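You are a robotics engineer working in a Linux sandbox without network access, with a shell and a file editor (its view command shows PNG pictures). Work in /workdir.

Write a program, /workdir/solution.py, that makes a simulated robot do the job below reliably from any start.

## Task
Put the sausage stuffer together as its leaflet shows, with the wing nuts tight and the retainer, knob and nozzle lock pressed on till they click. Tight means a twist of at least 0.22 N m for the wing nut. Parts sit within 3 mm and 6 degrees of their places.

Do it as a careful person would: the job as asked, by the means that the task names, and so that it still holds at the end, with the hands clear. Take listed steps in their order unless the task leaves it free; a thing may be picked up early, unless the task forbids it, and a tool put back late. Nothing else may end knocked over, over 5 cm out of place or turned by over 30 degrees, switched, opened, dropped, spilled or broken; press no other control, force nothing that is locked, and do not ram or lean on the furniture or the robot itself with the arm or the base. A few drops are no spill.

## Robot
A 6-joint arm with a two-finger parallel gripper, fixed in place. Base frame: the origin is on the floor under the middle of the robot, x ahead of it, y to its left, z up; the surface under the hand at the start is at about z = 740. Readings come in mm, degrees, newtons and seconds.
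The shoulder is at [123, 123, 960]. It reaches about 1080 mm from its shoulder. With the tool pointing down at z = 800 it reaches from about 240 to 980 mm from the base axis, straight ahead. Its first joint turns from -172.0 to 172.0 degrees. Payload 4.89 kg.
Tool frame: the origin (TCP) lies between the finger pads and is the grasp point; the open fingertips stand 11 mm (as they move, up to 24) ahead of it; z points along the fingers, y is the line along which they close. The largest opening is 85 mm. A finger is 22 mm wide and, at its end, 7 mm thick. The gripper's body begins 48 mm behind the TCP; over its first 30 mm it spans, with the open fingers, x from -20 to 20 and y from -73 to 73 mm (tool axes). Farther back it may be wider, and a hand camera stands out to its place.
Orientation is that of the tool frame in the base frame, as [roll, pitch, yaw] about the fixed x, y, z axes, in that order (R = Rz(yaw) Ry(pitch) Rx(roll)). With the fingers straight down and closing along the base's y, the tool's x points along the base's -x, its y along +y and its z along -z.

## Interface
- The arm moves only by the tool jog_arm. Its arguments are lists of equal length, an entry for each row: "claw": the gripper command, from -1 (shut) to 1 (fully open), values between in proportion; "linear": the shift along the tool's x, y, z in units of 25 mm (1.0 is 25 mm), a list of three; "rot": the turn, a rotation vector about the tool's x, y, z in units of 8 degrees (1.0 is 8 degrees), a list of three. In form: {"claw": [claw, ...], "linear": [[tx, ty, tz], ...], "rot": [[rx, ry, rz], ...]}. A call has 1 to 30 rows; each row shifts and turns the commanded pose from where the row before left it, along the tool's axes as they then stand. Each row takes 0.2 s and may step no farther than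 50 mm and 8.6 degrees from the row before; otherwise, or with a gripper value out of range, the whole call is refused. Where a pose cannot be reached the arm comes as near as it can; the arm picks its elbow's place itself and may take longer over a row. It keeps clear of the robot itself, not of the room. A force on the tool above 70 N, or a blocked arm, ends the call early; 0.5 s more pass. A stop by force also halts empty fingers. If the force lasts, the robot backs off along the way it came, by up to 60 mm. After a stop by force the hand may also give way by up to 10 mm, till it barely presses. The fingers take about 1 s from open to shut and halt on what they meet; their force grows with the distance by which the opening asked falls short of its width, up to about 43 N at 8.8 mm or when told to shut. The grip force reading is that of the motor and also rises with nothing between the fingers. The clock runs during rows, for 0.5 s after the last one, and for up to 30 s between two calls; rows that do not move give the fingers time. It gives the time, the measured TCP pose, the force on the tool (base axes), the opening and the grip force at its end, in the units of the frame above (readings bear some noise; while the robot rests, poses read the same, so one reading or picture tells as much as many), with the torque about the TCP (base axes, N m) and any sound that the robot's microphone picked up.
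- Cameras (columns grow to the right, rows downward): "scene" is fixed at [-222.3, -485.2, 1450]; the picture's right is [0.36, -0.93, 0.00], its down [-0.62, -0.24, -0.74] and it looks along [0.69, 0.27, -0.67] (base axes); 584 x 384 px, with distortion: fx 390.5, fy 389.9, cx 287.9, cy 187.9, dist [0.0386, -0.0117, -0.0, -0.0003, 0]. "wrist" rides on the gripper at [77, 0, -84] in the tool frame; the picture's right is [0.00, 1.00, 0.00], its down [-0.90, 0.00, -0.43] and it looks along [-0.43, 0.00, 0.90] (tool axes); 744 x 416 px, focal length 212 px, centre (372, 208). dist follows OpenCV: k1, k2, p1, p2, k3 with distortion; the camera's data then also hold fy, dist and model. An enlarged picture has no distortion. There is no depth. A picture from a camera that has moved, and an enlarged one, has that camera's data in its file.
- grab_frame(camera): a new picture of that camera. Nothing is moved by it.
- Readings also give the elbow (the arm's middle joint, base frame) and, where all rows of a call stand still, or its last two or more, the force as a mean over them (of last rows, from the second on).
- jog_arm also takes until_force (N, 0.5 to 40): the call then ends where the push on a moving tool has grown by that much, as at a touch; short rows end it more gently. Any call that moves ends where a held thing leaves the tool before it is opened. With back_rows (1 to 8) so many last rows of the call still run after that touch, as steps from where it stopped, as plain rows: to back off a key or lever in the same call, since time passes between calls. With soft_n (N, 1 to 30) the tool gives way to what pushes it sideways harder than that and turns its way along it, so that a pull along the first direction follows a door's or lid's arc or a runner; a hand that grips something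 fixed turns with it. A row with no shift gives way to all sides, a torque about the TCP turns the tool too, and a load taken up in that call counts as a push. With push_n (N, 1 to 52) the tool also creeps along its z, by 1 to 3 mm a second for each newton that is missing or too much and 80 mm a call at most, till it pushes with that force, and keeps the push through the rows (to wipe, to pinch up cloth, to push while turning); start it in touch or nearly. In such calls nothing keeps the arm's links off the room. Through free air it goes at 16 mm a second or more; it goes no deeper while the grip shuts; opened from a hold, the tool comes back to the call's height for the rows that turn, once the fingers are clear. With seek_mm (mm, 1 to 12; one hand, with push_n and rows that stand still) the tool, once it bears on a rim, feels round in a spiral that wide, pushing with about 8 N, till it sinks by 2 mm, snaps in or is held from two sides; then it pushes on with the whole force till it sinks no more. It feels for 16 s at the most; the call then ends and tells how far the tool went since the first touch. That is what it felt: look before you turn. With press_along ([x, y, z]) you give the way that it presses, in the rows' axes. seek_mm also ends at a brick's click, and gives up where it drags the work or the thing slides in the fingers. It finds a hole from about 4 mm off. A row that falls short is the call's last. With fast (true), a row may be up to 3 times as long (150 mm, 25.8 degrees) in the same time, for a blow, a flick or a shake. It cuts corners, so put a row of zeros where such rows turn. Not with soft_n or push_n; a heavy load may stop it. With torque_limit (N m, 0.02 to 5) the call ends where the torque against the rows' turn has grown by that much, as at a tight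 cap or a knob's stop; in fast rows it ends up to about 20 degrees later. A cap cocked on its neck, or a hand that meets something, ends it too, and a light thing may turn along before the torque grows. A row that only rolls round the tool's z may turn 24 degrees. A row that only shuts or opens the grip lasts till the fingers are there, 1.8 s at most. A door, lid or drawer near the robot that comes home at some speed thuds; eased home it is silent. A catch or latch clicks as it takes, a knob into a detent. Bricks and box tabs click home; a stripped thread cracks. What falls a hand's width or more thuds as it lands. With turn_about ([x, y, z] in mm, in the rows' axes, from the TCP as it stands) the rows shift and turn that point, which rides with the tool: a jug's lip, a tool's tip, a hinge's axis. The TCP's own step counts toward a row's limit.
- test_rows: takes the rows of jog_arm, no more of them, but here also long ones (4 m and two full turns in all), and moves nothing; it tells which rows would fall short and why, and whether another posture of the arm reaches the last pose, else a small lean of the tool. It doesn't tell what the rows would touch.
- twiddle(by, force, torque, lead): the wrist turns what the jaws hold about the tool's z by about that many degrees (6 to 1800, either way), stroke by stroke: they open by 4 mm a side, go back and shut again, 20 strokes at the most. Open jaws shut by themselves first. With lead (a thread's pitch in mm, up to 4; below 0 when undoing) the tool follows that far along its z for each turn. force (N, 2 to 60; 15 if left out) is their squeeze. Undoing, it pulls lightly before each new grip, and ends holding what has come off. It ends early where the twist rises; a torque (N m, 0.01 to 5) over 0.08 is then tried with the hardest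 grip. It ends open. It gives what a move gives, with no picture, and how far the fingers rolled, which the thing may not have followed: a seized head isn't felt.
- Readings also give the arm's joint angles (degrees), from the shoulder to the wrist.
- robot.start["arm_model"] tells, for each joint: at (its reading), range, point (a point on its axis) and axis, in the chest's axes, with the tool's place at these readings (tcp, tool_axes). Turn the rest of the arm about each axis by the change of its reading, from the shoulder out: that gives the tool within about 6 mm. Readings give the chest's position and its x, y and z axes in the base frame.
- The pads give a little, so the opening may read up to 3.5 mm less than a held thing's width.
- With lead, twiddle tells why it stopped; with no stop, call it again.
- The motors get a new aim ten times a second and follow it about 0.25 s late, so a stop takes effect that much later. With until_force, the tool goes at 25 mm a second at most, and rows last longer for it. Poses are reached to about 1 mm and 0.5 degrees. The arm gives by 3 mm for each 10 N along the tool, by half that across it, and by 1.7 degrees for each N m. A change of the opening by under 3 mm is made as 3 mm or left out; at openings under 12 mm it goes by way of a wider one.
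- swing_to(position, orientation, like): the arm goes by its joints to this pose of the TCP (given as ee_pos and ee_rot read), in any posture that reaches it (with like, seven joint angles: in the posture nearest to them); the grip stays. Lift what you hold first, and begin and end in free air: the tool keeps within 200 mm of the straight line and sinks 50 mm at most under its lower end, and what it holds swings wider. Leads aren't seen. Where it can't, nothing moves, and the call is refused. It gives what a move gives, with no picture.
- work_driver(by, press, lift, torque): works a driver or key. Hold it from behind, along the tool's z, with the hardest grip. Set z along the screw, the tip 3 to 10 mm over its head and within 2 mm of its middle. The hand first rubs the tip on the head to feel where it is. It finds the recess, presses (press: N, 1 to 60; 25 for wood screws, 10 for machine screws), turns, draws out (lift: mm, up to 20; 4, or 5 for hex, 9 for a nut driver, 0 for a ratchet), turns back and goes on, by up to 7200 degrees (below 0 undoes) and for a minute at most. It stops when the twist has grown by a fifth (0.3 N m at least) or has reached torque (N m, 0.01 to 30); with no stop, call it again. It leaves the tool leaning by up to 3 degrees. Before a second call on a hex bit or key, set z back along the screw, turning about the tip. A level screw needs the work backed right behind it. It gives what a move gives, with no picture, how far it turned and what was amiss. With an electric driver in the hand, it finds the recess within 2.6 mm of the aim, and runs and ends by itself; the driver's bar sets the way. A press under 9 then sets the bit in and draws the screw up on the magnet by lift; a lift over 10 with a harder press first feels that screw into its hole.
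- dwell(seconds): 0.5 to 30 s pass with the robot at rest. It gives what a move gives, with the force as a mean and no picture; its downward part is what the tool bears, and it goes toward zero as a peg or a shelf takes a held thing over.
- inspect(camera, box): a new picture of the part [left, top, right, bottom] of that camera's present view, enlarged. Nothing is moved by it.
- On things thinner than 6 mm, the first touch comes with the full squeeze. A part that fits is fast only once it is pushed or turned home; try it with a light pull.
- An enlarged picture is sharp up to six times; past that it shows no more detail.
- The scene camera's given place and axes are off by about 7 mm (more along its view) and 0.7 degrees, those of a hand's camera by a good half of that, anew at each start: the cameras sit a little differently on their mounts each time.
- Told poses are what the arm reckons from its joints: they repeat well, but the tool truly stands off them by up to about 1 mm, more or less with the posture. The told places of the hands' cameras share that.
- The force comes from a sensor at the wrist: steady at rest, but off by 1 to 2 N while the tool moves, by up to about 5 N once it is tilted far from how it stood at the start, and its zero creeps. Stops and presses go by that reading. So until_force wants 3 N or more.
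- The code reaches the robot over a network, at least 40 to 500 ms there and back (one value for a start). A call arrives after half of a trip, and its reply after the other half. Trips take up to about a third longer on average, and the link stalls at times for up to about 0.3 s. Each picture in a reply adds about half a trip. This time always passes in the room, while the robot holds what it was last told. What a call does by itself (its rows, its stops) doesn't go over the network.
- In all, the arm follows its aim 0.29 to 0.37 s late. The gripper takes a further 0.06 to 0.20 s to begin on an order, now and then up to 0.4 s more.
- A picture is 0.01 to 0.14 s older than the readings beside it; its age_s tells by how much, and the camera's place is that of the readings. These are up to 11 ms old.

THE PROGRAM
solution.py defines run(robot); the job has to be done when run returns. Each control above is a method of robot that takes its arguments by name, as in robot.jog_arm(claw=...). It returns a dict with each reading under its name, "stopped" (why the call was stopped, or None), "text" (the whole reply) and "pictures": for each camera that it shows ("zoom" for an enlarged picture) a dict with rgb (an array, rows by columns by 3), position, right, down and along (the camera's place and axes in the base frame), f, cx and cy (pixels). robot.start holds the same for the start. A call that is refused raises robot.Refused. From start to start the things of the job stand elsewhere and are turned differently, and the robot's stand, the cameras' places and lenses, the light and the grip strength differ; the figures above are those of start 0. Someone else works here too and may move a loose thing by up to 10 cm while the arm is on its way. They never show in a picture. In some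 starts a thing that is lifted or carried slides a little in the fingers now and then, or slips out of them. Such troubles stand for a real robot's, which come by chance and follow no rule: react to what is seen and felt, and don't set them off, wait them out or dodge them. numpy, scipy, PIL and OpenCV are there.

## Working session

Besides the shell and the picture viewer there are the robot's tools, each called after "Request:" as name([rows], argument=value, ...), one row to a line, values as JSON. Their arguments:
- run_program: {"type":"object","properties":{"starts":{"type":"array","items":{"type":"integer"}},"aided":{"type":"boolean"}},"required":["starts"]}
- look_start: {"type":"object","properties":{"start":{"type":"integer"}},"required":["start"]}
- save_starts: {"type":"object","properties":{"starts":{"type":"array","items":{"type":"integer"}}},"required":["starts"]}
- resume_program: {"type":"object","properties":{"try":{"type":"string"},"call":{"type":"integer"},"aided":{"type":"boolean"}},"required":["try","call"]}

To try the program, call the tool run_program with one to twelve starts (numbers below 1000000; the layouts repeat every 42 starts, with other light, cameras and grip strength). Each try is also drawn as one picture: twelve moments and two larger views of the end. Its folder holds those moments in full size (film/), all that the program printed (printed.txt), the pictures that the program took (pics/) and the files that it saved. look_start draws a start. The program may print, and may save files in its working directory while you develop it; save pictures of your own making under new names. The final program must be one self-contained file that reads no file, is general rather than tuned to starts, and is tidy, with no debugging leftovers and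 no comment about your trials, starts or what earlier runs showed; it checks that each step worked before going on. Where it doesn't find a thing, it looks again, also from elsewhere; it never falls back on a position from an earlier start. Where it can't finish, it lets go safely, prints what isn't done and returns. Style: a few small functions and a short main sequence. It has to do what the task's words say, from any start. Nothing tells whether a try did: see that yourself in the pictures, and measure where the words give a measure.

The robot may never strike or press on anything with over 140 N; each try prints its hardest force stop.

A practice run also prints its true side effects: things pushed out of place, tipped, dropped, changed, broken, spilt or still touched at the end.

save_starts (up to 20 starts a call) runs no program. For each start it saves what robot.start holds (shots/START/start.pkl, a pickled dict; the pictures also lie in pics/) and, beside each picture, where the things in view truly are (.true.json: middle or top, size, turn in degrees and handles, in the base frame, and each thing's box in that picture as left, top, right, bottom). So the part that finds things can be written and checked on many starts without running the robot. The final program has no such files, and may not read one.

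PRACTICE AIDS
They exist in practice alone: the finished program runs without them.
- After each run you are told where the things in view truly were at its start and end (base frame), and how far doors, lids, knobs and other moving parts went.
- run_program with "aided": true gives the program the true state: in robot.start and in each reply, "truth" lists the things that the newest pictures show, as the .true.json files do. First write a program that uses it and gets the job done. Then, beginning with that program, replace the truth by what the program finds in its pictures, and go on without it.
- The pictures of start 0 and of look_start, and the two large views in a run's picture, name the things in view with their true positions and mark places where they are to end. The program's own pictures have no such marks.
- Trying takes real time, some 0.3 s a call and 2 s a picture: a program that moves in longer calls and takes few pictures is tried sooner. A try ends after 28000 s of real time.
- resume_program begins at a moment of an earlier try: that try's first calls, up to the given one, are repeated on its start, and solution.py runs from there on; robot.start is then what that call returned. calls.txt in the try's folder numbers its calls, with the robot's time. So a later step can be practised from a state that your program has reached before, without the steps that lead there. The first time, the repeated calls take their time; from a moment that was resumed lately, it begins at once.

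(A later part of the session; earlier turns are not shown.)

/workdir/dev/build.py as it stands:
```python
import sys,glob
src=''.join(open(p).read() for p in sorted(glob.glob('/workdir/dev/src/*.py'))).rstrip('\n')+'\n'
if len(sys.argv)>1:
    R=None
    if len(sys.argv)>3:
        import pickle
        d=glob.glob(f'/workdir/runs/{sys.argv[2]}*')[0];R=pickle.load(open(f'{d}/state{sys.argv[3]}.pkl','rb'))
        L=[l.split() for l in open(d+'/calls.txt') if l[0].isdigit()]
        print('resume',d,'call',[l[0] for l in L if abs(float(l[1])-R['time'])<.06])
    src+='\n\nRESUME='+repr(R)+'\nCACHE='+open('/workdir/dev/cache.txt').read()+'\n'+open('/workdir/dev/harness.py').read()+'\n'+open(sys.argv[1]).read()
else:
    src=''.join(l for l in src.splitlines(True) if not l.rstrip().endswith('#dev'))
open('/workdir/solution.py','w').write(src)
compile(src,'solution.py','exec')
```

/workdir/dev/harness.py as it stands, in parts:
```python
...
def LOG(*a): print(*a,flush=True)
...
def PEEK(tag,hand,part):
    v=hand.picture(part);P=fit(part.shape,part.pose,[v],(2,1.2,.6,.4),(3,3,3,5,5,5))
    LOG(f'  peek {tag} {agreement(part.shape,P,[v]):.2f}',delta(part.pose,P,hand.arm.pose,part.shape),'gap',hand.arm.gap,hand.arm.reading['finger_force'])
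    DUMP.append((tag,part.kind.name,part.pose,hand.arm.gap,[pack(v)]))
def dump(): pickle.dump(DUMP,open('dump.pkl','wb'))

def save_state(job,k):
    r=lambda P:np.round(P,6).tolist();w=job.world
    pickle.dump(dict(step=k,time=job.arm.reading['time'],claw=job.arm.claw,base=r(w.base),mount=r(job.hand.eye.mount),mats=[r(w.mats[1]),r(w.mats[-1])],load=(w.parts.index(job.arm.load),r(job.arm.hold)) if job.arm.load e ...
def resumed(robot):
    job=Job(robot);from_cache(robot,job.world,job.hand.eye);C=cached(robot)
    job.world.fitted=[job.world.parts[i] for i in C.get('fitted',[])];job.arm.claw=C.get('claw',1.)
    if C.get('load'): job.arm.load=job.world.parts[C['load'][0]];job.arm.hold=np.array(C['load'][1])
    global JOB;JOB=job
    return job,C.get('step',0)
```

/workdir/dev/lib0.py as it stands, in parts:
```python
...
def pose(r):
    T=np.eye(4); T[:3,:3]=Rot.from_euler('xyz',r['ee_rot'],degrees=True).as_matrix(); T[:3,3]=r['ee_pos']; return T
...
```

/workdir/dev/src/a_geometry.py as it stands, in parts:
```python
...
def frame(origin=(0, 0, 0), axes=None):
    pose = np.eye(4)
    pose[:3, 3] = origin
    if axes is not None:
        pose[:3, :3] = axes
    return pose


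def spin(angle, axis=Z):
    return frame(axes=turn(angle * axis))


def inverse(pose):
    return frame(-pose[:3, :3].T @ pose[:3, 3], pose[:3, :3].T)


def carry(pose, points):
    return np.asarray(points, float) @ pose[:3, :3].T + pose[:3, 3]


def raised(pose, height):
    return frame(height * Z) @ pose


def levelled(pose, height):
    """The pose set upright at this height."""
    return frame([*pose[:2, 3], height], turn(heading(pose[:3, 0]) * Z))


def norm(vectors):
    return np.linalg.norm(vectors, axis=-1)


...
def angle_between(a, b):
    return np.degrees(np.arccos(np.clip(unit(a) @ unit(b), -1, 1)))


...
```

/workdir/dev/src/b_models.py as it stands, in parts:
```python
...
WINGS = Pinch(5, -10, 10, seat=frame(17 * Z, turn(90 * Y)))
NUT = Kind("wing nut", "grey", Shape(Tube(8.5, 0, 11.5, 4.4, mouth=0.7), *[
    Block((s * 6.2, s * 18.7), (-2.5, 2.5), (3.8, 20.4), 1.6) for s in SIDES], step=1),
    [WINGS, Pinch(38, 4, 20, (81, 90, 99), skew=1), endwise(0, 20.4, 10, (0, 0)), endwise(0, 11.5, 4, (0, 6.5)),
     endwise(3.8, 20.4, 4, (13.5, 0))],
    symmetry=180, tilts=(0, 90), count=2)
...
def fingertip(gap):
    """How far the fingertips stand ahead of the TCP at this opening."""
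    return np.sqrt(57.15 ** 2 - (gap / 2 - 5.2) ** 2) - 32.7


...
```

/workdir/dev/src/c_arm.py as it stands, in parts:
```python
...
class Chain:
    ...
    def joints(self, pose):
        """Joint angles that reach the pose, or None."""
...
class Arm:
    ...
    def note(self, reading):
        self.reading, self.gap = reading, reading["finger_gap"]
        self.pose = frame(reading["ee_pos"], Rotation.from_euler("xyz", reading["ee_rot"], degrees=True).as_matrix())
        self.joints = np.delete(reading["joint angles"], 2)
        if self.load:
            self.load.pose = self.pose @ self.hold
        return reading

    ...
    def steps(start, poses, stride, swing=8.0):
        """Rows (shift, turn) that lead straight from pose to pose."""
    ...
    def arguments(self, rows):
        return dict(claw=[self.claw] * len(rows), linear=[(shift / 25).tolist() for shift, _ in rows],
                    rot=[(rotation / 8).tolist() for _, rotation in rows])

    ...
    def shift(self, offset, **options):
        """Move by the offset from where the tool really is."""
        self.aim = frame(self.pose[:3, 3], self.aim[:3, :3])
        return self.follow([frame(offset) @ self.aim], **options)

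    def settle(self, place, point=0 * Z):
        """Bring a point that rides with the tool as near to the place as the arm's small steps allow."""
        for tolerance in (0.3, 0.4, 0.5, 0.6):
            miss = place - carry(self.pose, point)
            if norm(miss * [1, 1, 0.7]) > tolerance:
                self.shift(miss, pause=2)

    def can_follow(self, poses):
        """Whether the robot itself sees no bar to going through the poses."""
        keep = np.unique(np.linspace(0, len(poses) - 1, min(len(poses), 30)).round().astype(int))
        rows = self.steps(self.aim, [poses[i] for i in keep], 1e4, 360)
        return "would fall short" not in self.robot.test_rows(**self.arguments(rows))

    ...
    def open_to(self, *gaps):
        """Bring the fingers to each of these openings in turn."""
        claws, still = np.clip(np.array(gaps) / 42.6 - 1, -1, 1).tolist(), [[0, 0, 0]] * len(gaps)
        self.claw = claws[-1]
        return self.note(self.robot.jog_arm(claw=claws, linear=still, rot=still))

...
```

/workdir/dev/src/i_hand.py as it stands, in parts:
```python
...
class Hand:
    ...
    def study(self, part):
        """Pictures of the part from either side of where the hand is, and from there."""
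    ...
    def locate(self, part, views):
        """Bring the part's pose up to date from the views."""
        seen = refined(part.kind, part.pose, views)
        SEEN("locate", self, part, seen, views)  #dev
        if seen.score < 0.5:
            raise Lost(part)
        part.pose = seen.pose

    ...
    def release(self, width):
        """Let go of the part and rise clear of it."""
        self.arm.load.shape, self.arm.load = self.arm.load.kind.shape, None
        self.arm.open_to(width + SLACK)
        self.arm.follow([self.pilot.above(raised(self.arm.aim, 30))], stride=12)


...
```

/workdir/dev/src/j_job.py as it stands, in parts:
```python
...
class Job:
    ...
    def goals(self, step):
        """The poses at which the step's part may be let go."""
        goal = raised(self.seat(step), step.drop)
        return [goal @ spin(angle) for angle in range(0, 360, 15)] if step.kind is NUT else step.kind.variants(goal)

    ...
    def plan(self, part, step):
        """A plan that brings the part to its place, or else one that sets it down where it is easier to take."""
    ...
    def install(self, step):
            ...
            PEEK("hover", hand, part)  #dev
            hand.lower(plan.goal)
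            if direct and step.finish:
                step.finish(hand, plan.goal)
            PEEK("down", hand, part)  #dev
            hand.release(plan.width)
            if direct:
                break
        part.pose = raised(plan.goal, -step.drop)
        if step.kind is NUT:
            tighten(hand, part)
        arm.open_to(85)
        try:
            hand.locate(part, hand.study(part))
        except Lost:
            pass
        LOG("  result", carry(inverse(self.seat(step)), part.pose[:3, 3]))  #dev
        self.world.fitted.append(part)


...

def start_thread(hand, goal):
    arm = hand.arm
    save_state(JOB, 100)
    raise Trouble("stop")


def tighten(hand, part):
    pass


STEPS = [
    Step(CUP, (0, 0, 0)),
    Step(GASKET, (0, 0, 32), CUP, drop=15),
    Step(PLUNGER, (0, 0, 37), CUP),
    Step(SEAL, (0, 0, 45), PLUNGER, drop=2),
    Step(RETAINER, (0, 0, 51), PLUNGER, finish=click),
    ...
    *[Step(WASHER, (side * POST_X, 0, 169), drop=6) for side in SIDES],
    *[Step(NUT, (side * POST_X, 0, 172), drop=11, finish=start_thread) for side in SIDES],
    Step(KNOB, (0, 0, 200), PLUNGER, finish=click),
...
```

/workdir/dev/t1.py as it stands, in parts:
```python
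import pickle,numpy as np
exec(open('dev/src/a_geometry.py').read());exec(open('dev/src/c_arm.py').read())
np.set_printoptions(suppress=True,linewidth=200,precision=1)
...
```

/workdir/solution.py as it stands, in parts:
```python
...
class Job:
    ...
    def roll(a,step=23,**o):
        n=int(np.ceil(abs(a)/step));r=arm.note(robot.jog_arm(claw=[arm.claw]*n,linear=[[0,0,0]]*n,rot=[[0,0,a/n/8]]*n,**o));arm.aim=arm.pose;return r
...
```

Request:
resume_program(try="021_start0", call=688, aided=true)

```text
start 0: the program ran to its end; ended at 1124 s after 89 calls; force stops 0; side effects: none; picture: runs/023_start0/film.png
truly, at the start (base frame, mm): outlet cup middle [748.0, -74.0, 774.0], turned -136.0 degrees; gasket middle [785.0, 117.0, 760.0], turned -136.0 degrees; plunger middle [827.0, -154.0, 839.0], turned -136.0 degrees; piston seal middle [724.0, 58.0, 761.0], turned -136.0 degrees; barrel middle [885.0, -28.0, 810.0], turned -135.0 degrees; cross head middle [838.0, 32.0, 756.0], turned 37.0 degrees; guide bush middle [363.0, -566.0, 760.0], turned -63.0 degrees; washer middle [367.0, -282.0, 759.0], turned -137.0 degrees; washer middle [316.0, -330.0, 759.0], turned -137.0 degrees; steel nozzle middle [168.0, -470.0, 752.0], turned 50.0 degrees; wide nozzle middle [445.0, -457.0, 792.0], turned 70.0 degrees; thin nozzle middle [396.0, -359.0, 782.0], turned -142.0 degrees; retainer disc middle [679.0, 14.0, 755.0], turned -120.0 degrees; wing nut middle [553.0, -442.0, 758.0], turned -94.0 degrees; wing nut middle [363.0, -425.0, 758.0], turned 49.0 degrees; palm knob middle [493.0, -496.0, 768.0], turned 31.0 degrees
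truly, at the end (base frame, mm): outlet cup middle [619.0, -265.0, 779.0], turned -136.0 degrees; plunger middle [629.0, -276.0, 881.0], turned -134.0 degrees; barrel middle [629.0, -276.0, 852.0], turned -52.0 degrees; cross head middle [629.0, -276.0, 918.0], turned 45.0 degrees; guide bush middle [629.0, -276.0, 925.0], turned -60.0 degrees; washer middle [673.0, -231.0, 926.0], turned -154.0 degrees; washer middle [584.0, -319.0, 926.0], turned -138.0 degrees; steel nozzle middle [168.0, -470.0, 752.0], turned 50.0 degrees; wide nozzle middle [445.0, -457.0, 792.0], turned 70.0 degrees; thin nozzle middle [396.0, -359.0, 782.0], turned -142.0 degrees; wing nut middle [585.0, -319.0, 938.0], turned 60.0 degrees; wing nut middle [361.0, -427.0, 758.0], turned 49.0 degrees; palm knob middle [493.0, -496.0, 768.0], turned 31.0 degrees; nozzle lock middle [290.0, -371.0, 758.0], turned 57.0 degrees; stuffer base middle [611.0, -257.0, 841.0], turned -135.0 degrees; stuffer leaflet middle [780.0, -427.0, 873.0], turned -135.0 degrees
0.18] j -134.2 F [0.1, -0.5, 0.4] T [0.04, -0.09, 0.0] gap 4.9 None None
stroke 10 1091.6 z 209.8 xy [62.18  0.25] j 46.0 F [1.4, -3.3, 2.8] T [-0.15, 0.0, 0.01] gap 5.2 None None
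shut 1099.0 z 209.8 xy [62.26  0.46] j -134.1 F [-0.2, -0.2, -0.2] T [0.01, 0.02, -0.02] gap 4.9 None None
stroke 11 1103.4 z 209.7 xy [61.55 -0.11] j 45.8 F [-0.2, 0.4, 0.9] T [0.01, 0.05, 0.04] gap 5.2 None stopped in row 8: the torque grew by the amount asked; the commanded pose is now the measured one
rest 1104.8 z 209.7 xy [61.55 -0.11] j 45.7 F [0.2, -0.1, 0.2] T [0.02, 0.05, 0.02] gap 4.9 None None
creep 0 1105.8 z 209.7 xy [61.55 -0.11] j 47.5 F [-0.4, -0.4, 0.0] T [0.06, -0.03, 0.1] gap 5.2 None None
creep 1 1106.8 z 209.7 xy [61.48 -0.18] j 49.4 F [-0.4, -0.4, 0.3] T [0.03, -0.03, 0.09] gap 5.2 None None
creep 2 1107.8 z 209.7 xy [61.55 -0.11] j 51.4 F [0.0, -0.1, 0.8] T [-0.02, 0.03, 0.14] gap 5.2 None None
creep 3 1108.7 z 209.7 xy [61.55 -0.11] j 53.2 F [-0.3, -0.5, 0.2] T [0.05, -0.01, 0.13] gap 5.2 None None
creep 4 1109.7 z 209.7 xy [61.55 -0.11] j 55.2 F [0.0, -0.5, 0.3] T [0.05, 0.02, 0.16] gap 5.2 None None
creep 5 1110.6 z 209.7 xy [61.48 -0.18] j 57.2 F [0.0, 0.3, 0.5] T [-0.05, 0.03, 0.2] gap 5.2 None None
creep 6 1111.7 z 209.7 xy [61.41 -0.11] j 59.2 F [0.0, 0.0, 0.4] T [0.03, 0.0, 0.22] gap 5.2 None None
creep 7 1112.6 z 209.7 xy [61.41 -0.11] j 61.4 F [-0.7, -0.2, 0.4] T [0.07, -0.04, 0.23] gap 5.2 None None
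creep 8 1113.6 z 209.7 xy [61.48 -0.04] j 63.1 F [-0.4, -0.4, 0.5] T [0.02, -0.02, 0.26] gap 5.2 None None
creep 9 1114.5 z 209.7 xy [61.41  0.03] j 65.2 F [-0.5, -0.7, 0.4] T [0.05, -0.09, 0.29] gap 5.2 None None
creep 10 1115.5 z 209.7 xy [61.41  0.03] j 67.2 F [-0.4, -0.4, 0.4] T [-0.07, 0.03, 0.35] gap 5.2 None None
creep 11 1116.4 z 209.7 xy [61.41  0.03] j 69.1 F [-0.1, -1.2, 0.6] T [-0.09, 0.03, 0.37] gap 5.2 None None
creep 12 1117.3 z 209.7 xy [61.41  0.03] j 71.1 F [0.1, -1.3, 0.8] T [-0.08, 0.09, 0.41] gap 5.2 None None
creep 13 1118.3 z 209.7 xy [61.41  0.03] j 72.9 F [-0.4, 0.1, 0.9] T [0.17, -0.07, 0.38] gap 5.2 None None
creep 14 1119.3 z 209.7 xy [61.41  0.03] j 74.7 F [-0.3, -1.2, 0.3] T [-0.07, 0.02, 0.43] gap 5.2 None None
creep 15 1120.2 z 209.7 xy [61.41  0.03] j 76.6 F [-0.2, 1.1, 1.9] T [-0.09, 0.02, 0.55] gap 5.2 None None
rest 1121.6 z 209.7 xy [61.41  0.03] j 76.8 F [0.0, 0.2, 0.9] T [-0.17, 0.08, 0.4] gap 5.2 None None
open 1122.9 z 209.8 xy [61.41  0.03] j 77.8 F [-0.1, -0.4, 0.5] T [0.05, -0.03, -0.01] gap 20.0 None None
```

```bash
cd /workdir; head -26 runs/023_start0/printed.txt | cut -c1-190; ls runs/023_start0
```

```text
touch 970.5 z 216.6 xy [62.12  0.03] j -134.1 F [0.2, 0.5, 0.3] T [-0.04, -0.01, 0.02] gap 4.9 None stopped in row 5: the force on the tool changed by as much as was asked; the commanded pos
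stroke 0 973.0 z 215.7 xy [61.69 -0.25] j 46.1 F [0.4, 4.2, 3.7] T [-0.02, -0.09, 0.02] gap 5.2 None None
shut 982.4 z 218.2 xy [61.76 -0.32] j -134.2 F [0.3, 0.0, 0.2] T [0.0, -0.04, -0.02] gap 4.9 None None
stroke 1 985.0 z 217.6 xy [62.05  0.1 ] j 45.9 F [0.8, -2.4, 2.1] T [-0.28, -0.01, 0.01] gap 5.2 None None
shut 996.6 z 216.8 xy [61.69  0.03] j -134.0 F [-0.3, 0.1, 0.2] T [-0.02, 0.02, -0.03] gap 4.9 None None
stroke 2 999.2 z 216.3 xy [61.83 -0.11] j 46.1 F [-0.8, 0.7, 5.4] T [0.02, -0.04, 0.02] gap 5.2 None None
shut 1011.2 z 216.1 xy [61.69 -0.11] j -133.8 F [-2.3, 0.0, 0.1] T [0.0, 0.11, -0.03] gap 4.9 None None
stroke 3 1014.2 z 215.3 xy [61.83  0.03] j 46.0 F [-0.6, 0.4, 2.4] T [-0.06, -0.01, 0.02] gap 5.2 None None
shut 1023.0 z 215.6 xy [61.48 -0.04] j -134.0 F [-1.3, 0.0, 0.6] T [-0.01, -0.01, -0.01] gap 4.9 None None
stroke 4 1025.6 z 214.5 xy [61.9  -0.18] j 46.1 F [-0.1, 0.6, 3.8] T [-0.07, 0.01, 0.02] gap 5.2 None None
shut 1033.2 z 214.8 xy [61.97 -0.11] j -134.2 F [0.2, 0.1, 0.5] T [-0.04, -0.01, -0.02] gap 4.9 None None
stroke 5 1035.8 z 214.2 xy [61.9  -0.04] j 46.0 F [-0.3, -0.1, 3.4] T [0.0, 0.06, 0.03] gap 5.2 None None
shut 1044.8 z 213.9 xy [61.76 -0.18] j -133.9 F [-2.5, -0.1, 0.3] T [-0.01, 0.0, -0.03] gap 4.9 None None
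stroke 6 1047.8 z 213.0 xy [62.04 -0.04] j 45.9 F [-0.6, 0.0, 3.0] T [-0.17, -0.04, 0.02] gap 4.9 None None
shut 1055.2 z 213.0 xy [62.11  0.03] j -134.0 F [0.0, 0.1, -0.3] T [-0.04, -0.02, -0.02] gap 4.9 None None
stroke 7 1057.8 z 212.3 xy [61.62 -0.18] j 46.0 F [-0.6, 0.2, 3.0] T [-0.01, -0.09, 0.02] gap 5.2 None None
shut 1068.3 z 212.2 xy [62.04 -0.04] j -133.8 F [0.3, 0.0, 0.6] T [-0.04, 0.0, 0.01] gap 4.9 None None
stroke 8 1070.9 z 211.5 xy [61.69 -0.25] j 46.0 F [0.0, 0.2, 3.3] T [-0.01, -0.06, 0.03] gap 4.9 None None
shut 1078.3 z 211.4 xy [61.69 -0.11] j -134.0 F [0.4, 0.1, 0.6] T [-0.03, 0.09, -0.03] gap 4.9 None None
stroke 9 1081.4 z 210.5 xy [61.76  0.1 ] j 45.8 F [-0.3, -0.2, 0.7] T [-0.01, -0.05, 0.04] gap 4.9 None None
shut 1089.0 z 210.2 xy [61.48 -0.18] j -134.2 F [0.1, -0.5, 0.4] T [0.04, -0.09, 0.0] gap 4.9 None None
stroke 10 1091.6 z 209.8 xy [62.18  0.25] j 46.0 F [1.4, -3.3, 2.8] T [-0.15, 0.0, 0.01] gap 5.2 None None
shut 1099.0 z 209.8 xy [62.26  0.46] j -134.1 F [-0.2, -0.2, -0.2] T [0.01, 0.02, -0.02] gap 4.9 None None
stroke 11 1103.4 z 209.7 xy [61.55 -0.11] j 45.8 F [-0.2, 0.4, 0.9] T [0.01, 0.05, 0.04] gap 5.2 None stopped in row 8: the torque grew by the amount asked; the commanded pose is now the mea
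rest 1104.8 z 209.7 xy [61.55 -0.11] j 45.7 F [0.2, -0.1, 0.2] T [0.02, 0.05, 0.02] gap 4.9 None None
creep 0 1105.8 z 209.7 xy [61.55 -0.11] j 47.5 F [-0.4, -0.4, 0.0] T [0.06, -0.03, 0.1] gap 5.2 None None
calls.txt
dump.pkl
film
film.png
pics
printed.txt
solution.py
state102.pkl
```

```bash
cd /workdir/dev
python - <<'EOF'
import re
p='src/c_arm.py';s=open(p).read()
s=s.replace('''    def can_follow(self, poses):''','''    def roll(self, angle, swing=23.0, **options):
        """Turn the tool about its own z."""
        self.aim = self.aim @ spin(angle)
        self.note(self.robot.jog_arm(**self.arguments(self.steps(np.eye(4), [spin(angle / 2), spin(angle)], 1, swing)), **options))
        self.aim = self.pose if self.reading["stopped"] else frame(self.pose[:3, 3], self.aim[:3, :3])
        return self.reading

    def can_follow(self, poses):''')
open(p,'w').write(s)
p='src/j_job.py';s=open(p).read()
a=s.index('def start_thread');b=s.index('STEPS = [')
s=s[:a]+'''def screw(hand, goal):
    """Run the held nut down its stud by half turns, and tighten it."""
    arm, nut = hand.arm, hand.arm.load
    arm.shift(-8 * Z, stride=1, until_force=4)
    LOG("  nut at", carry(inverse(hand.world.base), nut.pose[:3, 3]), arm.joints[5])  #dev
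    for stroke in range(18):
        stopped = arm.roll(90 - arm.joints[5], 15, push_n=3, torque_limit=0.15)["stopped"]
        LOG("  stroke", stroke, carry(inverse(hand.world.base), arm.pose[:3, 3]), arm.joints[5], arm.gap, arm.reading["wrist_force"], arm.reading["torque"], arm.reading.get("heard"), stopped)  #dev
        if stopped:
            break
        arm.open_to(48)
        arm.roll(-180)
        arm.settle(goal[:3, 3] + (fingertip(WINGS.width) + 3.5 + max(0, 7 - 0.6 * stroke)) * Z)
        arm.open_to(12, -5)
    for _ in range(20):
        torque = arm.roll(3)["torque"][2]
        LOG("  tighten", arm.joints[5], torque)  #dev
        if torque > 0.38:
            break


'''+s[b:]
s=s.replace("finish=start_thread","finish=screw").replace('''        if step.kind is NUT:
            tighten(hand, part)
''','')
s=s.replace("        part.pose = raised(plan.goal, -step.drop)\n","        part.pose = raised(plan.goal, -step.drop) if step.kind is not NUT else levelled(frame(plan.goal[:3, 3], part.pose[:3, :3]), plan.goal[2, 3] - step.drop)\n")
open(p,'w').write(s)
EOF
cat >> harness.py <<'EOF'
def TRUE(hand,part):
    T=[u for u in hand.eye.last.get('truth',[]) if u['name']==part.kind.name]
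    if not T: return 'unseen'
    u=min(T,key=lambda u:norm(np.array(u['centre'])-part.centre))
    return f"TRUE-est {(np.array(u['centre'])-part.centre).round(1)} tilt {u['tilt']}/{angle_between(part.pose[:3,2],Z):.0f}"
EOF
sed -i "s/'gap',hand.arm.gap,hand.arm.reading\['finger_force'\])/'gap',hand.arm.gap,hand.arm.reading['finger_force'],TRUE(hand,part))/" harness.py
cat > x_thread.py <<'EOF'
def run(robot):
    job,first=resumed(robot);hand,arm,world=job.hand,job.arm,job.world
    nut=arm.load;arm.note(arm.reading)
    try:
        goal=job.goals(STEPS[10])[0]
        screw(hand,goal);hand.release(5)
        nut.pose=levelled(frame(goal[:3,3],nut.pose[:3,:3]),goal[2,3]-11);arm.open_to(85)
        hand.locate(nut,hand.study(nut));world.fitted.append(nut)
        for k in range(11,17):
            save_state(job,k);LOG('==',k,STEPS[k].kind.name,job.arm.reading['time']);job.install(STEPS[k])
        save_state(job,k+1)
    except Exception: traceback.print_exc()
    dump()
EOF
python build.py x_thread.py 021 100
```

```text
resume /workdir/runs/021_start0 call ['688']
```

Request:
resume_program(try="021_start0", call=688, aided=true)

```text
start 0: the program ran to its end; ended at 1888 s after 608 calls; force stops 0; side effects: none; picture: runs/024_start0/film.png
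truly, at the start (base frame, mm): outlet cup middle [748.0, -74.0, 774.0], turned -136.0 degrees; gasket middle [785.0, 117.0, 760.0], turned -136.0 degrees; plunger middle [827.0, -154.0, 839.0], turned -136.0 degrees; piston seal middle [724.0, 58.0, 761.0], turned -136.0 degrees; barrel middle [885.0, -28.0, 810.0], turned -135.0 degrees; cross head middle [838.0, 32.0, 756.0], turned 37.0 degrees; guide bush middle [363.0, -566.0, 760.0], turned -63.0 degrees; washer middle [367.0, -282.0, 759.0], turned -137.0 degrees; washer middle [316.0, -330.0, 759.0], turned -137.0 degrees; steel nozzle middle [168.0, -470.0, 752.0], turned 50.0 degrees; wide nozzle middle [445.0, -457.0, 792.0], turned 70.0 degrees; thin nozzle middle [396.0, -359.0, 782.0], turned -142.0 degrees; retainer disc middle [679.0, 14.0, 755.0], turned -120.0 degrees; wing nut middle [553.0, -442.0, 758.0], turned -94.0 degrees; wing nut middle [363.0, -425.0, 758.0], turned 49.0 degrees; palm knob middle [493.0, -496.0, 768.0], turned 31.0 degrees
truly, at the end (base frame, mm): outlet cup middle [619.0, -265.0, 779.0], turned -136.0 degrees; barrel middle [629.0, -276.0, 852.0], turned -52.0 degrees; cross head middle [629.0, -276.0, 918.0], turned 45.0 degrees; washer middle [584.0, -319.0, 926.0], turned -139.0 degrees; steel nozzle middle [567.0, -213.0, 770.0], turned 51.0 degrees; wide nozzle middle [635.0, -166.0, 797.0], turned 19.0 degrees; thin nozzle middle [519.0, -281.0, 787.0], turned -42.0 degrees; wing nut middle [585.0, -319.0, 938.0], turned 63.0 degrees; palm knob middle [629.0, -275.0, 975.0], turned 30.0 degrees; nozzle lock middle [597.0, -243.0, 795.0], turned -136.0 degrees; stuffer base middle [611.0, -257.0, 841.0], turned -135.0 degrees; nozzle board middle [387.0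, -435.0, 753.0], turned -137.0 degrees; stuffer leaflet middle [780.0, -427.0, 873.0], turned -135.0 degrees; barrel board middle [805.0, -24.0, 753.0], turned -136.0 degrees
ilt 0.8 at [ -0.58 -41.37  31.68]
  result [-0.35  0.28 -0.3 ]
== 15 wide nozzle 1729.1
  locate wide nozzle 0.88 moved [ 0.04 -0.03  0.06] tilt 0.2 at [257.77  -0.97  -5.43]
  plan True 0.7 tilt 6 origin in tool [ 6.44 -0.   73.52]
  at pick 48.6 [-0.37  0.08  0.23] [-0.2, 0.4, 0.4]
  peek open 0.83 [ 0.04 -0.12 -0.08  0.01 -0.17 -0.  ] gap 28.7 0.0 TRUE-est [-0.6 -0.1 -0.4] tilt 0/0
  peek shut 0.82 [ 0.24  0.18 -0.43  0.07 -0.4  -0.01] gap 18.8 42.7 TRUE-est [-0.1  0.3  0.6] tilt 0/0
  peek lifted 0.84 [ 0.18  0.14 -0.37  0.02 -0.4  -0.  ] gap 18.8 42.6 TRUE-est [-0.1  0.2  0.2] tilt 0/0
  peek hover 0.80 [ 0.49  0.02 -0.77  0.03 -0.51 -0.  ] gap 18.8 42.7 TRUE-est [0.2 0.1 0.6] tilt 0/0
  lower 11.2 off [ 0.77 -0.21] [0.8, 0.1, 0.2] [-0.04, 0.1, -0.01] None None
  lower -0.5 off [-0.13 -0.41] [0.7, 0.3, 1.1] [-0.05, 0.09, 0.0] None None
  peek down 0.81 [ 0.38  0.05 -0.59  0.08 -0.46 -0.01] gap 18.8 42.3 TRUE-est [ 0.3 -0.1  0.7] tilt 0/0
  locate wide nozzle 0.89 moved [ 0.   -0.04 -0.27] tilt 0.3 at [-81.82 -72.85  -0.27]
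  result [ 0.18  0.15 -0.27]
== 16 thin nozzle 1798.3
  locate thin nozzle 0.92 moved [-0.05  0.29  0.43] tilt 0.4 at [ 223.78 -105.34   -5.25]
  plan True 0.8 tilt 6 origin in tool [ 3.55  0.   53.25]
  at pick 28.0 [ 0.13 -0.26  0.27] [0.6, -0.3, 0.2]
  peek open 0.87 [-0.09 -0.01  0.08 -0.03 -0.51  0.  ] gap 22.3 0.0 TRUE-est [ 0.2  0.1 -0.3] tilt 0/0
  peek shut 0.82 [-0.16  0.02  0.11 -0.13 -0.46  0.01] gap 12.5 34.3 TRUE-est [0.3 0.1 0.7] tilt 0/0
  peek lifted 0.82 [-0.11  0.01  0.06 -0.08 -0.52  0.01] gap 12.5 34.7 TRUE-est [ 0.4 -0.1 -0.4] tilt 0/0
  peek hover 0.84 [ 0.47 -0.19 -0.85 -0.38 -0.55  0.04] gap 12.5 34.6 TRUE-est [-0.6  0.  -0.1] tilt 0/0
  lower 19.3 off [ 0.23 -0.3 ] [0.6, 0.4, 0.8] [-0.07, 0.1, -0.02] stopped in row 11: the fo None
  lower 19.6 off [1.03 0.  ] [-0.3, 0.2, 0.7] [-0.06, 0.04, -0.02] stopped in row 4: the for None
  lower 19.9 off [ 0.51 -0.4 ] [0.0, 0.4, 0.1] [0.06, -0.03, 0.0] stopped in row 4: the for None
  lower 20.1 off [-0.49 -0.39] [0.7, 0.3, 0.3] [0.02, -0.04, 0.0] stopped in row 4: the for None
  lower 13.8 off [-0.39  0.13] [0.7, 0.3, 0.7] [-0.03, -0.07, -0.01] stopped in row 8: the for None
  lower 0.7 off [-0.44  0.54] [4.1, -1.0, 2.3] [-0.04, -0.15, 0.0] None None
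  peek down 0.79 [ 0.54 -0.08 -0.73  0.07 -1.12 -0.  ] gap 12.5 34.2 TRUE-est [-0.4 -0.1 -0.6] tilt 1/0
  locate thin nozzle 0.92 moved [-0.16  0.41 -0.3 ] tilt 0.3 at [ 81.67 -73.29  -0.3 ]
  result [-0.33 -0.29 -0.3 ]
```

```bash
cd /workdir; grep -v '^time\|^ee_' runs/024_start0/printed.txt | cut -c1-170 | head -150
```

```text
  nut at [ 61.95  -0.11 179.47] -134.1
  stroke 0 [ 61.62   0.1  215.46] 90.3 4.9 [1.1, 3.0, 2.9] [0.12, -0.19, 0.01] None None
  stroke 1 [ 62.33  -0.18 217.56] 90.2 4.9 [-3.0, -0.7, 3.3] [0.0, 0.04, 0.02] None None
  stroke 2 [ 62.33  -0.18 217.06] 89.7 5.2 [-1.1, 0.1, 3.2] [-0.06, -0.03, 0.01] None None
  stroke 3 [ 62.12  -0.11 215.76] 90.1 5.2 [-0.6, 0.3, 3.4] [0.01, 0.01, 0.01] None None
  stroke 4 [ 61.76  -0.04 215.46] 90.1 5.2 [-0.1, -0.1, 0.5] [0.01, -0.02, 0.03] None None
  stroke 5 [ 61.76  -0.18 214.76] 89.8 5.2 [-0.1, -0.1, 3.1] [0.02, 0.0, 0.0] None None
  stroke 6 [ 61.13  -0.11 214.96] 89.7 5.2 [1.1, 4.0, 2.9] [-0.04, 0.03, 0.01] None None
  stroke 7 [ 61.69  -0.25 213.56] 90.0 5.2 [-0.6, -0.3, 1.0] [0.03, -0.1, 0.03] None None
  stroke 8 [ 61.55  -0.11 212.46] 89.6 4.9 [-2.7, 2.4, 3.0] [0.21, -0.05, 0.03] None None
  stroke 9 [ 62.11  -0.11 212.06] 89.7 4.9 [0.2, -0.9, 0.5] [0.08, 0.04, 0.02] None None
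  stroke 10 [ 61.48  -0.32 211.76] 89.9 5.2 [0.0, 0.1, 2.8] [-0.01, -0.04, 0.02] None None
  stroke 11 [ 62.04  -0.04 211.06] 54.7 5.2 [-0.4, -0.5, 1.4] [0.03, -0.13, -0.18] None stopped in row 13: the torque grew by the amount asked; the commanded pose is now 
  tighten 56.3 0.15
  tighten 59.2 0.15
  tighten 62.3 0.25
  tighten 65.2 0.26
  tighten 68.0 0.36
  tighten 71.1 0.37
  tighten 73.8 0.42
  locate wing nut 0.90 moved [0.04 0.15 0.33] tilt 0.3 at [ 61.84  -0.13 172.33]
== 11 wing nut 1136.7
  locate wing nut 0.68 moved [-0.95 -2.28 -0.05] tilt 93.3 at [296.79 -91.24   3.35]
  plan False 2.3 tilt 3 origin in tool [ 3.17 10.2  20.26]
  at pick 3.6 [-0.66 -0.03 -4.08] [0.1, -0.3, 1.3]
  peek open 0.84 [-1.07  0.54  2.08  1.71 -0.    2.28] gap 30.4 0.1 TRUE-est [-0.7  0.2 -0.3] tilt 90/93
  peek shut 0.78 [-3.06  0.17  4.68 -0.45 -0.    0.19] gap 20.9 41.5 TRUE-est [ 0.4  0.2 -0.3] tilt 92/93
  peek lifted 0.88 [-4.11  0.19  5.64 -0.19 -0.   -0.05] gap 20.9 41.2 TRUE-est [0.5 0.2 0.3] tilt 92/93
  peek hover 0.85 [-6.25  0.12  7.   -0.14 -0.    0.07] gap 20.9 41.7 TRUE-est [-0.8 -0.2 -0.8] tilt 92/93
  lower 0.3 off [ 0.05 -0.08] [-0.3, -0.3, 0.7] [0.02, -0.04, 0.0] stopped in row 9: the for None
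  peek down 0.85 [-2.88  0.17  3.23 -0.33 -0.   -0.19] gap 20.9 41.0 TRUE-est [ 0.2 -0.  -0.5] tilt 92/93
  locate wing nut 0.84 moved [-0.39 -0.06 -0.35] tilt 89.8 at [388.99 -88.32   2.47]
  plan False 7.6 tilt 48 origin in tool [-4.6  -0.   31.64]
  at pick 0.7 [-0.26  0.16 -0.69] [1.1, 0.4, -0.5]
  peek open 0.85 [ 0.75  0.22 -0.27 -0.18  3.69 -0.15] gap 48.4 0.1 TRUE-est [ 0.6  0.  -0.3] tilt 90/90
  peek shut 0.84 [ 0.23 -0.02  0.28 -0.24  3.57 -0.22] gap 38.0 40.8 TRUE-est [-0.1  0.  -0.3] tilt 90/90
  peek lifted 0.89 [ 0.18 -0.02  0.21 -0.3  -0.97 -0.27] gap 38.0 40.4 TRUE-est [-0.4  0.3 -0.9] tilt 90/90
  peek hover 0.85 [-2.96  0.    4.61  0.21  2.35  0.18] gap 38.0 40.4 TRUE-est [ 0.4 -0.3  0. ] tilt 1/0
  lower 0.8 off [-0.04 -0.11] [-2.5, -1.1, 1.7] [0.06, -0.16, 0.01] stopped in row 9: the for None
  peek down 0.84 [-2.53  0.06  4.12 -2.03  3.25 -1.8 ] gap 38.0 40.1 TRUE-est [0.3 0.  0.5] tilt 1/0
  locate wing nut 0.80 moved [0.3  0.12 1.21] tilt 1.4 at [381.84 -95.72  -4.58]
  plan True 1.4 tilt 0 origin in tool [ 0.    0.   36.39]
  at pick 12.0 [-0.06 -0.32  0.6 ] [0.0, -0.7, -0.3]
  peek open 0.85 [-1.22  0.01 -0.18  0.63  0.86 -0.  ] gap 15.1 0.1 TRUE-est [ 0.1 -0.3  0.3] tilt 0/0
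  peek shut 0.68 [-1.18 -0.03 -0.05  1.63  0.62 -0.  ] gap 4.9 40.7 TRUE-est [ 0.3 -0.2  1.3] tilt 1/0
  peek lifted 0.78 [-1.28 -0.14  0.02 -0.27  0.7  -0.  ] gap 4.9 41.1 TRUE-est [ 0.4 -0.8  0.6] tilt 1/0
  peek hover 0.78 [-1.28 -0.47  0.38 -2.25 -1.31  0.01] gap 4.9 40.7 TRUE-est [ 0.2 -0.2  1.1] tilt 1/0
  lower -2.0 off [0.24 0.02] [-0.5, 0.2, 0.3] [0.12, -0.06, 0.0] None None
  nut at [-62.46  -0.41 178.82] 42.3
  stroke 0 [-62.55  -0.13 215.71] 90.1 4.9 [-1.7, 2.9, 2.4] [-0.08, -0.11, 0.03] None None
  stroke 1 [-62.33  -0.2  216.81] 90.0 5.2 [-0.1, -0.9, 3.3] [0.08, -0.07, 0.02] None None
  stroke 2 [-62.69   0.01 216.71] 90.0 4.9 [2.6, 1.1, 2.8] [-0.06, -0.08, 0.03] None None
  stroke 3 [-62.9   -0.2  215.91] 90.2 4.9 [0.7, 3.5, 2.7] [0.01, -0.07, 0.03] None None
  stroke 4 [-62.62  -0.2  215.71] 89.8 4.9 [3.0, 1.2, 2.8] [-0.06, -0.02, 0.03] None None
  stroke 5 [-62.83  -0.27 214.61] 90.1 4.9 [1.1, 3.1, 2.8] [0.16, -0.07, 0.04] None None
  stroke 6 [-61.98  -0.13 214.41] 89.7 5.2 [-1.0, -0.1, 3.4] [0.0, -0.06, 0.03] None None
  stroke 7 [-62.62  -0.06 213.61] 89.9 4.9 [2.0, 3.7, 1.3] [0.03, 0.0, 0.02] None None
  stroke 8 [-62.83  -0.27 213.11] 90.0 4.9 [0.4, 3.8, 3.0] [0.08, -0.13, 0.02] None None
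  stroke 9 [-62.27   0.01 212.61] 90.0 4.9 [0.0, -0.1, 3.2] [-0.02, -0.01, 0.03] None None
  stroke 10 [-61.91  -0.06 212.41] 90.0 4.9 [-0.4, -0.6, 3.6] [0.03, -0.05, 0.01] None None
  stroke 11 [-62.2    0.08 211.11] 90.4 4.9 [-0.2, -0.1, 3.0] [0.01, -0.05, 0.03] None None
  stroke 12 [-62.97  -0.83 211.01] 54.0 5.2 [-0.1, 0.3, 0.4] [-0.16, -0.02, -0.2] None stopped in row 12: the torque grew by the amount asked; the commanded pose is now t
  tighten 56.0 0.23
  tighten 59.0 0.24
  tighten 61.7 0.3
  tighten 64.6 0.31
  tighten 67.4 0.44
  peek down 0.78 [-1.8   0.04  2.15 -0.05  0.52 -0.  ] gap 5.2 40.9 TRUE-est [ 0.3 -1.2 -1.3] tilt 0/0
  locate wing nut 0.90 moved [0.23 0.3  0.84] tilt 0.7 at [-62.47  -0.13 172.84]
  result [-0.47 -0.13  0.84]
== 12 palm knob 1471.6
  locate palm knob 0.90 moved [0.02 0.23 0.27] tilt 0.1 at [251.43  59.93  -5.2 ]
  plan True 1.2 tilt 0 origin in tool [ 0.    0.   29.22]
  at pick 7.0 [-0.04 -0.35 -0.  ] [-0.3, 0.4, 0.8]
  peek open 0.79 [ 0.05  0.11 -0.02 -0.16 -0.1  -0.  ] gap 52.5 0.1 TRUE-est [-0.1 -0.6 -0.4] tilt 0/0
  peek shut 0.75 [ 0.18 -0.09 -0.17 -0.17 -0.03 -0.  ] gap 41.2 40.3 TRUE-est [-0.1 -0.5 -0.4] tilt 0/0
  peek lifted 0.76 [ 0.12 -0.15 -0.07  0.11  0.11  0.  ] gap 41.2 40.1 TRUE-est [ 0.1 -0.5 -0.2] tilt 0/0
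  peek hover 0.82 [ 0.06 -0.12 -0.02 -0.01 -0.02 -0.  ] gap 41.2 40.4 TRUE-est [ 0.6 -0.2 -0.5] tilt 0/0
  lower 11.6 off [ 0.33 -0.09] [-0.1, -0.2, 0.1] [-0.04, -0.02, 0.0] None None
  lower 2.0 off [ 0.53 -0.39] [-0.3, 0.1, 0.7] [-0.06, -0.05, 0.0] stopped in row 7: the for None
  press 2.0 [-0.4, 0.0, 3.4] None
  press 1.9 [-0.4, 0.0, 7.2] None
  press 1.8 [-0.2, 0.2, 9.3] None
  press 1.7 [-0.7, 0.3, 13.3] None
  press 1.7 [-0.5, -0.2, 15.6] None
  press 0.9 [-0.6, -0.7, 16.6] snap
  peek down 0.82 [ 0.05 -0.1  -0.06 -0.13  0.09 -0.  ] gap 41.2 40.7 TRUE-est [-0.6  0.1  0.3] tilt 0/0
  locate palm knob 0.92 moved [ 0.25 -0.93  0.97] tilt 0.1 at [ -0.11   0.45 200.97]
  result [0.93 0.24 0.97]
== 13 steel nozzle 1535.3
  locate steel nozzle 0.87 moved [ 0.47  0.03 -0.87] tilt 94.9 at [ 474.1  -151.86   -0.67]
  plan True 1.4 tilt 11 origin in tool [-33.67  -0.    19.9 ]
  at pick 2.6 [ 0.3  -0.02 -0.15] [0.1, 0.1, 0.1]
  peek open 0.81 [ 0.78 -0.21 -0.19 -0.    0.53 -0.04] gap 26.7 0.0 TRUE-est [-0.1  0.4 -0.3] tilt 103/95
  peek shut 0.69 [ 1.03  0.11 -1.14  0.01 -0.45  0.1 ] gap 15.9 42.7 TRUE-est [-0.3  0.3 -1.3] tilt 105/95
  peek lifted 0.68 [ 0.62  0.06 -0.6   0.01 -0.88  0.14] gap 15.9 42.7 TRUE-est [-0.3  0.4 -0.6] tilt 105/95
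  peek hover 0.83 [0.87 0.12 0.33 0.01 0.66 0.08] gap 15.9 42.5 TRUE-est [-0.1  0.6 -1. ] tilt 105/90
  lower 12.0 off [ 0.34 -0.1 ] [-0.1, -0.4, 0.1] [0.04, -0.02, 0.01] None None
  lower 0.1 off [ 0.08 -0.34] [-0.2, 0.5, 2.2] [-0.1, -0.03, -0.01] None None
  peek down 0.75 [ 0.87  0.02 -0.93  0.02 -0.5   0.21] gap 15.9 42.4 TRUE-est [-0.2 -0.1 -1.4] tilt 105/90
  locate steel nozzle 0.73 moved [-0.05 -0.35 -2.05] tilt 91.1 at [ -0.22 -49.94  15.68]
  result [ 0.16 -1.3  -0.21]
== 14 nozzle lock 1593.1
  locate nozzle lock 0.95 moved [-0.13  0.22  0.23] tilt 0.5 at [ 307.89 -174.92   -5.54]
  plan True 3.1 tilt 24 origin in tool [ 2.23  0.   28.36]
  at pick 2.0 [ 0.12  0.13 -0.28] [1.3, 0.3, 0.0]
  peek open 0.88 [-0.54 -0.2   0.29 -0.17 -0.68  0.08] gap 48.1 0.0 TRUE-est [-0.   0.3  0.2] tilt 0/0
  peek shut 0.84 [-0.95 -0.11  0.45 -0.07  0.53  0.03] gap 38.0 38.6 TRUE-est [-0.2  0.   0.2] tilt 0/0
  peek lifted 0.84 [-0.93 -0.12  0.44  0.01  0.46 -0.01] gap 38.0 38.6 TRUE-est [-0.2  0.1  0.4] tilt 0/0
  peek hover 0.84 [-0.66 -0.05  0.22 -0.15  0.1   0.07] gap 38.0 38.8 TRUE-est [-0.1 -0.1  0.8] tilt 0/0
  lower 151.1 off [ 0.4  -0.89] [-0.1, 0.3, 0.6] [-0.03, -0.02, 0.0] None None
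  lower 94.0 off [0.1  0.01] [-0.4, -0.1, -0.1] [0.0, -0.08, 0.02] None None
  lower 37.0 off [-0.5  -0.29] [-0.8, -0.1, 0.6] [0.02, -0.09, 0.05] None None
  lower 11.0 off [-0.2  -0.29] [-0.3, 0.6, 0.4] [-0.09, -0.05, 0.0] None None
  lower 7.5 off [ 0.3  -0.29] [-0.1, 1.1, 0.6] [-0.08, -0.13, 0.01] stopped in row 5: the for None
  lower 7.5 off [1.   0.21] [-0.6, 0.5, 0.1] [-0.09, -0.12, 0.0] stopped in row 4: the for None
  lower 7.8 off [ 0.5  -0.99] [-1.1, 0.3, 0.9] [0.07, -0.09, 0.06] stopped in row 4: the for None
  lower 8.5 off [-0.6  -1.09] [0.0, 0.2, -0.2] [-0.06, -0.08, 0.02] stopped in row 4: the for None
  lower 8.1 off [-0.9   0.31] [-0.1, 0.4, 0.3] [-0.03, -0.1, 0.02] stopped in row 4: the for None
  lower 1.1 off [0.4  0.41] [0.2, 0.5, 1.1] [-0.09, 0.0, -0.02] stopped in row 6: the for None
  press 1.0 [-0.1, 0.9, 2.9] None
  press 0.9 [-0.7, 1.0, 7.0] None
  press 0.9 [0.7, 2.3, 8.8] None
  press 0.7 [-0.5, 0.2, 13.0] None
  press 0.7 [0.0, 2.3, 15.4] None
  press -0.2 [-1.9, 0.8, 18.3] snap
  peek down 0.79 [-0.44 -0.04 -0.02 -0.06  0.24  0.03] gap 38.0 38.5 TRUE-est [-0.  -0.1 -0.1] tilt 0/1
  locate nozzle lock 0.93 moved [ 0.36  0.11 -0.35] tilt 0.8 at [ -0.58 -41.37  31.68]
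  result [-0.35  0.28 -0.3 ]
== 15 wide nozzle 1729.1
  locate wide nozzle 0.88 moved [ 0.04 -0.03  0.06] tilt 0.2 at [257.77  -0.97  -5.43]
  plan True 0.7 tilt 6 origin in tool [ 6.44 -0.   73.52]
  at pick 48.6 [-0.37  0.08  0.23] [-0.2, 0.4, 0.4]
  peek open 0.83 [ 0.04 -0.12 -0.08  0.01 -0.17 -0.  ] gap 28.7 0.0 TRUE-est [-0.6 -0.1 -0.4] tilt 0/0
  peek shut 0.82 [ 0.24  0.18 -0.43  0.07 -0.4  -0.01] gap 18.8 42.7 TRUE-est [-0.1  0.3  0.6] tilt 0/0
  peek lifted 0.84 [ 0.18  0.14 -0.37  0.02 -0.4  -0.  ] gap 18.8 42.6 TRUE-est [-0.1  0.2  0.2] tilt 0/0
  peek hover 0.80 [ 0.49  0.02 -0.77  0.03 -0.51 -0.  ] gap 18.8 42.7 TRUE-est [0.2 0.1 0.6] tilt 0/0
  lower 11.2 off [ 0.77 -0.21] [0.8, 0.1, 0.2] [-0.04, 0.1, -0.01] None None
  lower -0.5 off [-0.13 -0.41] [0.7, 0.3, 1.1] [-0.05, 0.09, 0.0] None None
  peek down 0.81 [ 0.38  0.05 -0.59  0.08 -0.46 -0.01] gap 18.8 42.3 TRUE-est [ 0.3 -0.1  0.7] tilt 0/0
  locate wide nozzle 0.89 moved [ 0.   -0.04 -0.27] tilt 0.3 at [-81.82 -72.85  -0.27]
  result [ 0.18  0.15 -0.27]
== 16 thin nozzle 1798.3
  locate thin nozzle 0.92 moved [-0.05  0.29  0.43] tilt 0.4 at [ 223.78 -105.34   -5.25]
  plan True 0.8 tilt 6 origin in tool [ 3.55  0.   53.25]
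  at pick 28.0 [ 0.13 -0.26  0.27] [0.6, -0.3, 0.2]
  peek open 0.87 [-0.09 -0.01  0.08 -0.03 -0.51  0.  ] gap 22.3 0.0 TRUE-est [ 0.2  0.1 -0.3] tilt 0/0
  peek shut 0.82 [-0.16  0.02  0.11 -0.13 -0.46  0.01] gap 12.5 34.3 TRUE-est [0.3 0.1 0.7] tilt 0/0
  peek lifted 0.82 [-0.11  0.01  0.06 -0.08 -0.52  0.01] gap 12.5 34.7 TRUE-est [ 0.4 -0.1 -0.4] tilt 0/0
  peek hover 0.84 [ 0.47 -0.19 -0.85 -0.38 -0.55  0.04] gap 12.5 34.6 TRUE-est [-0.6  0.  -0.1] tilt 0/0
```

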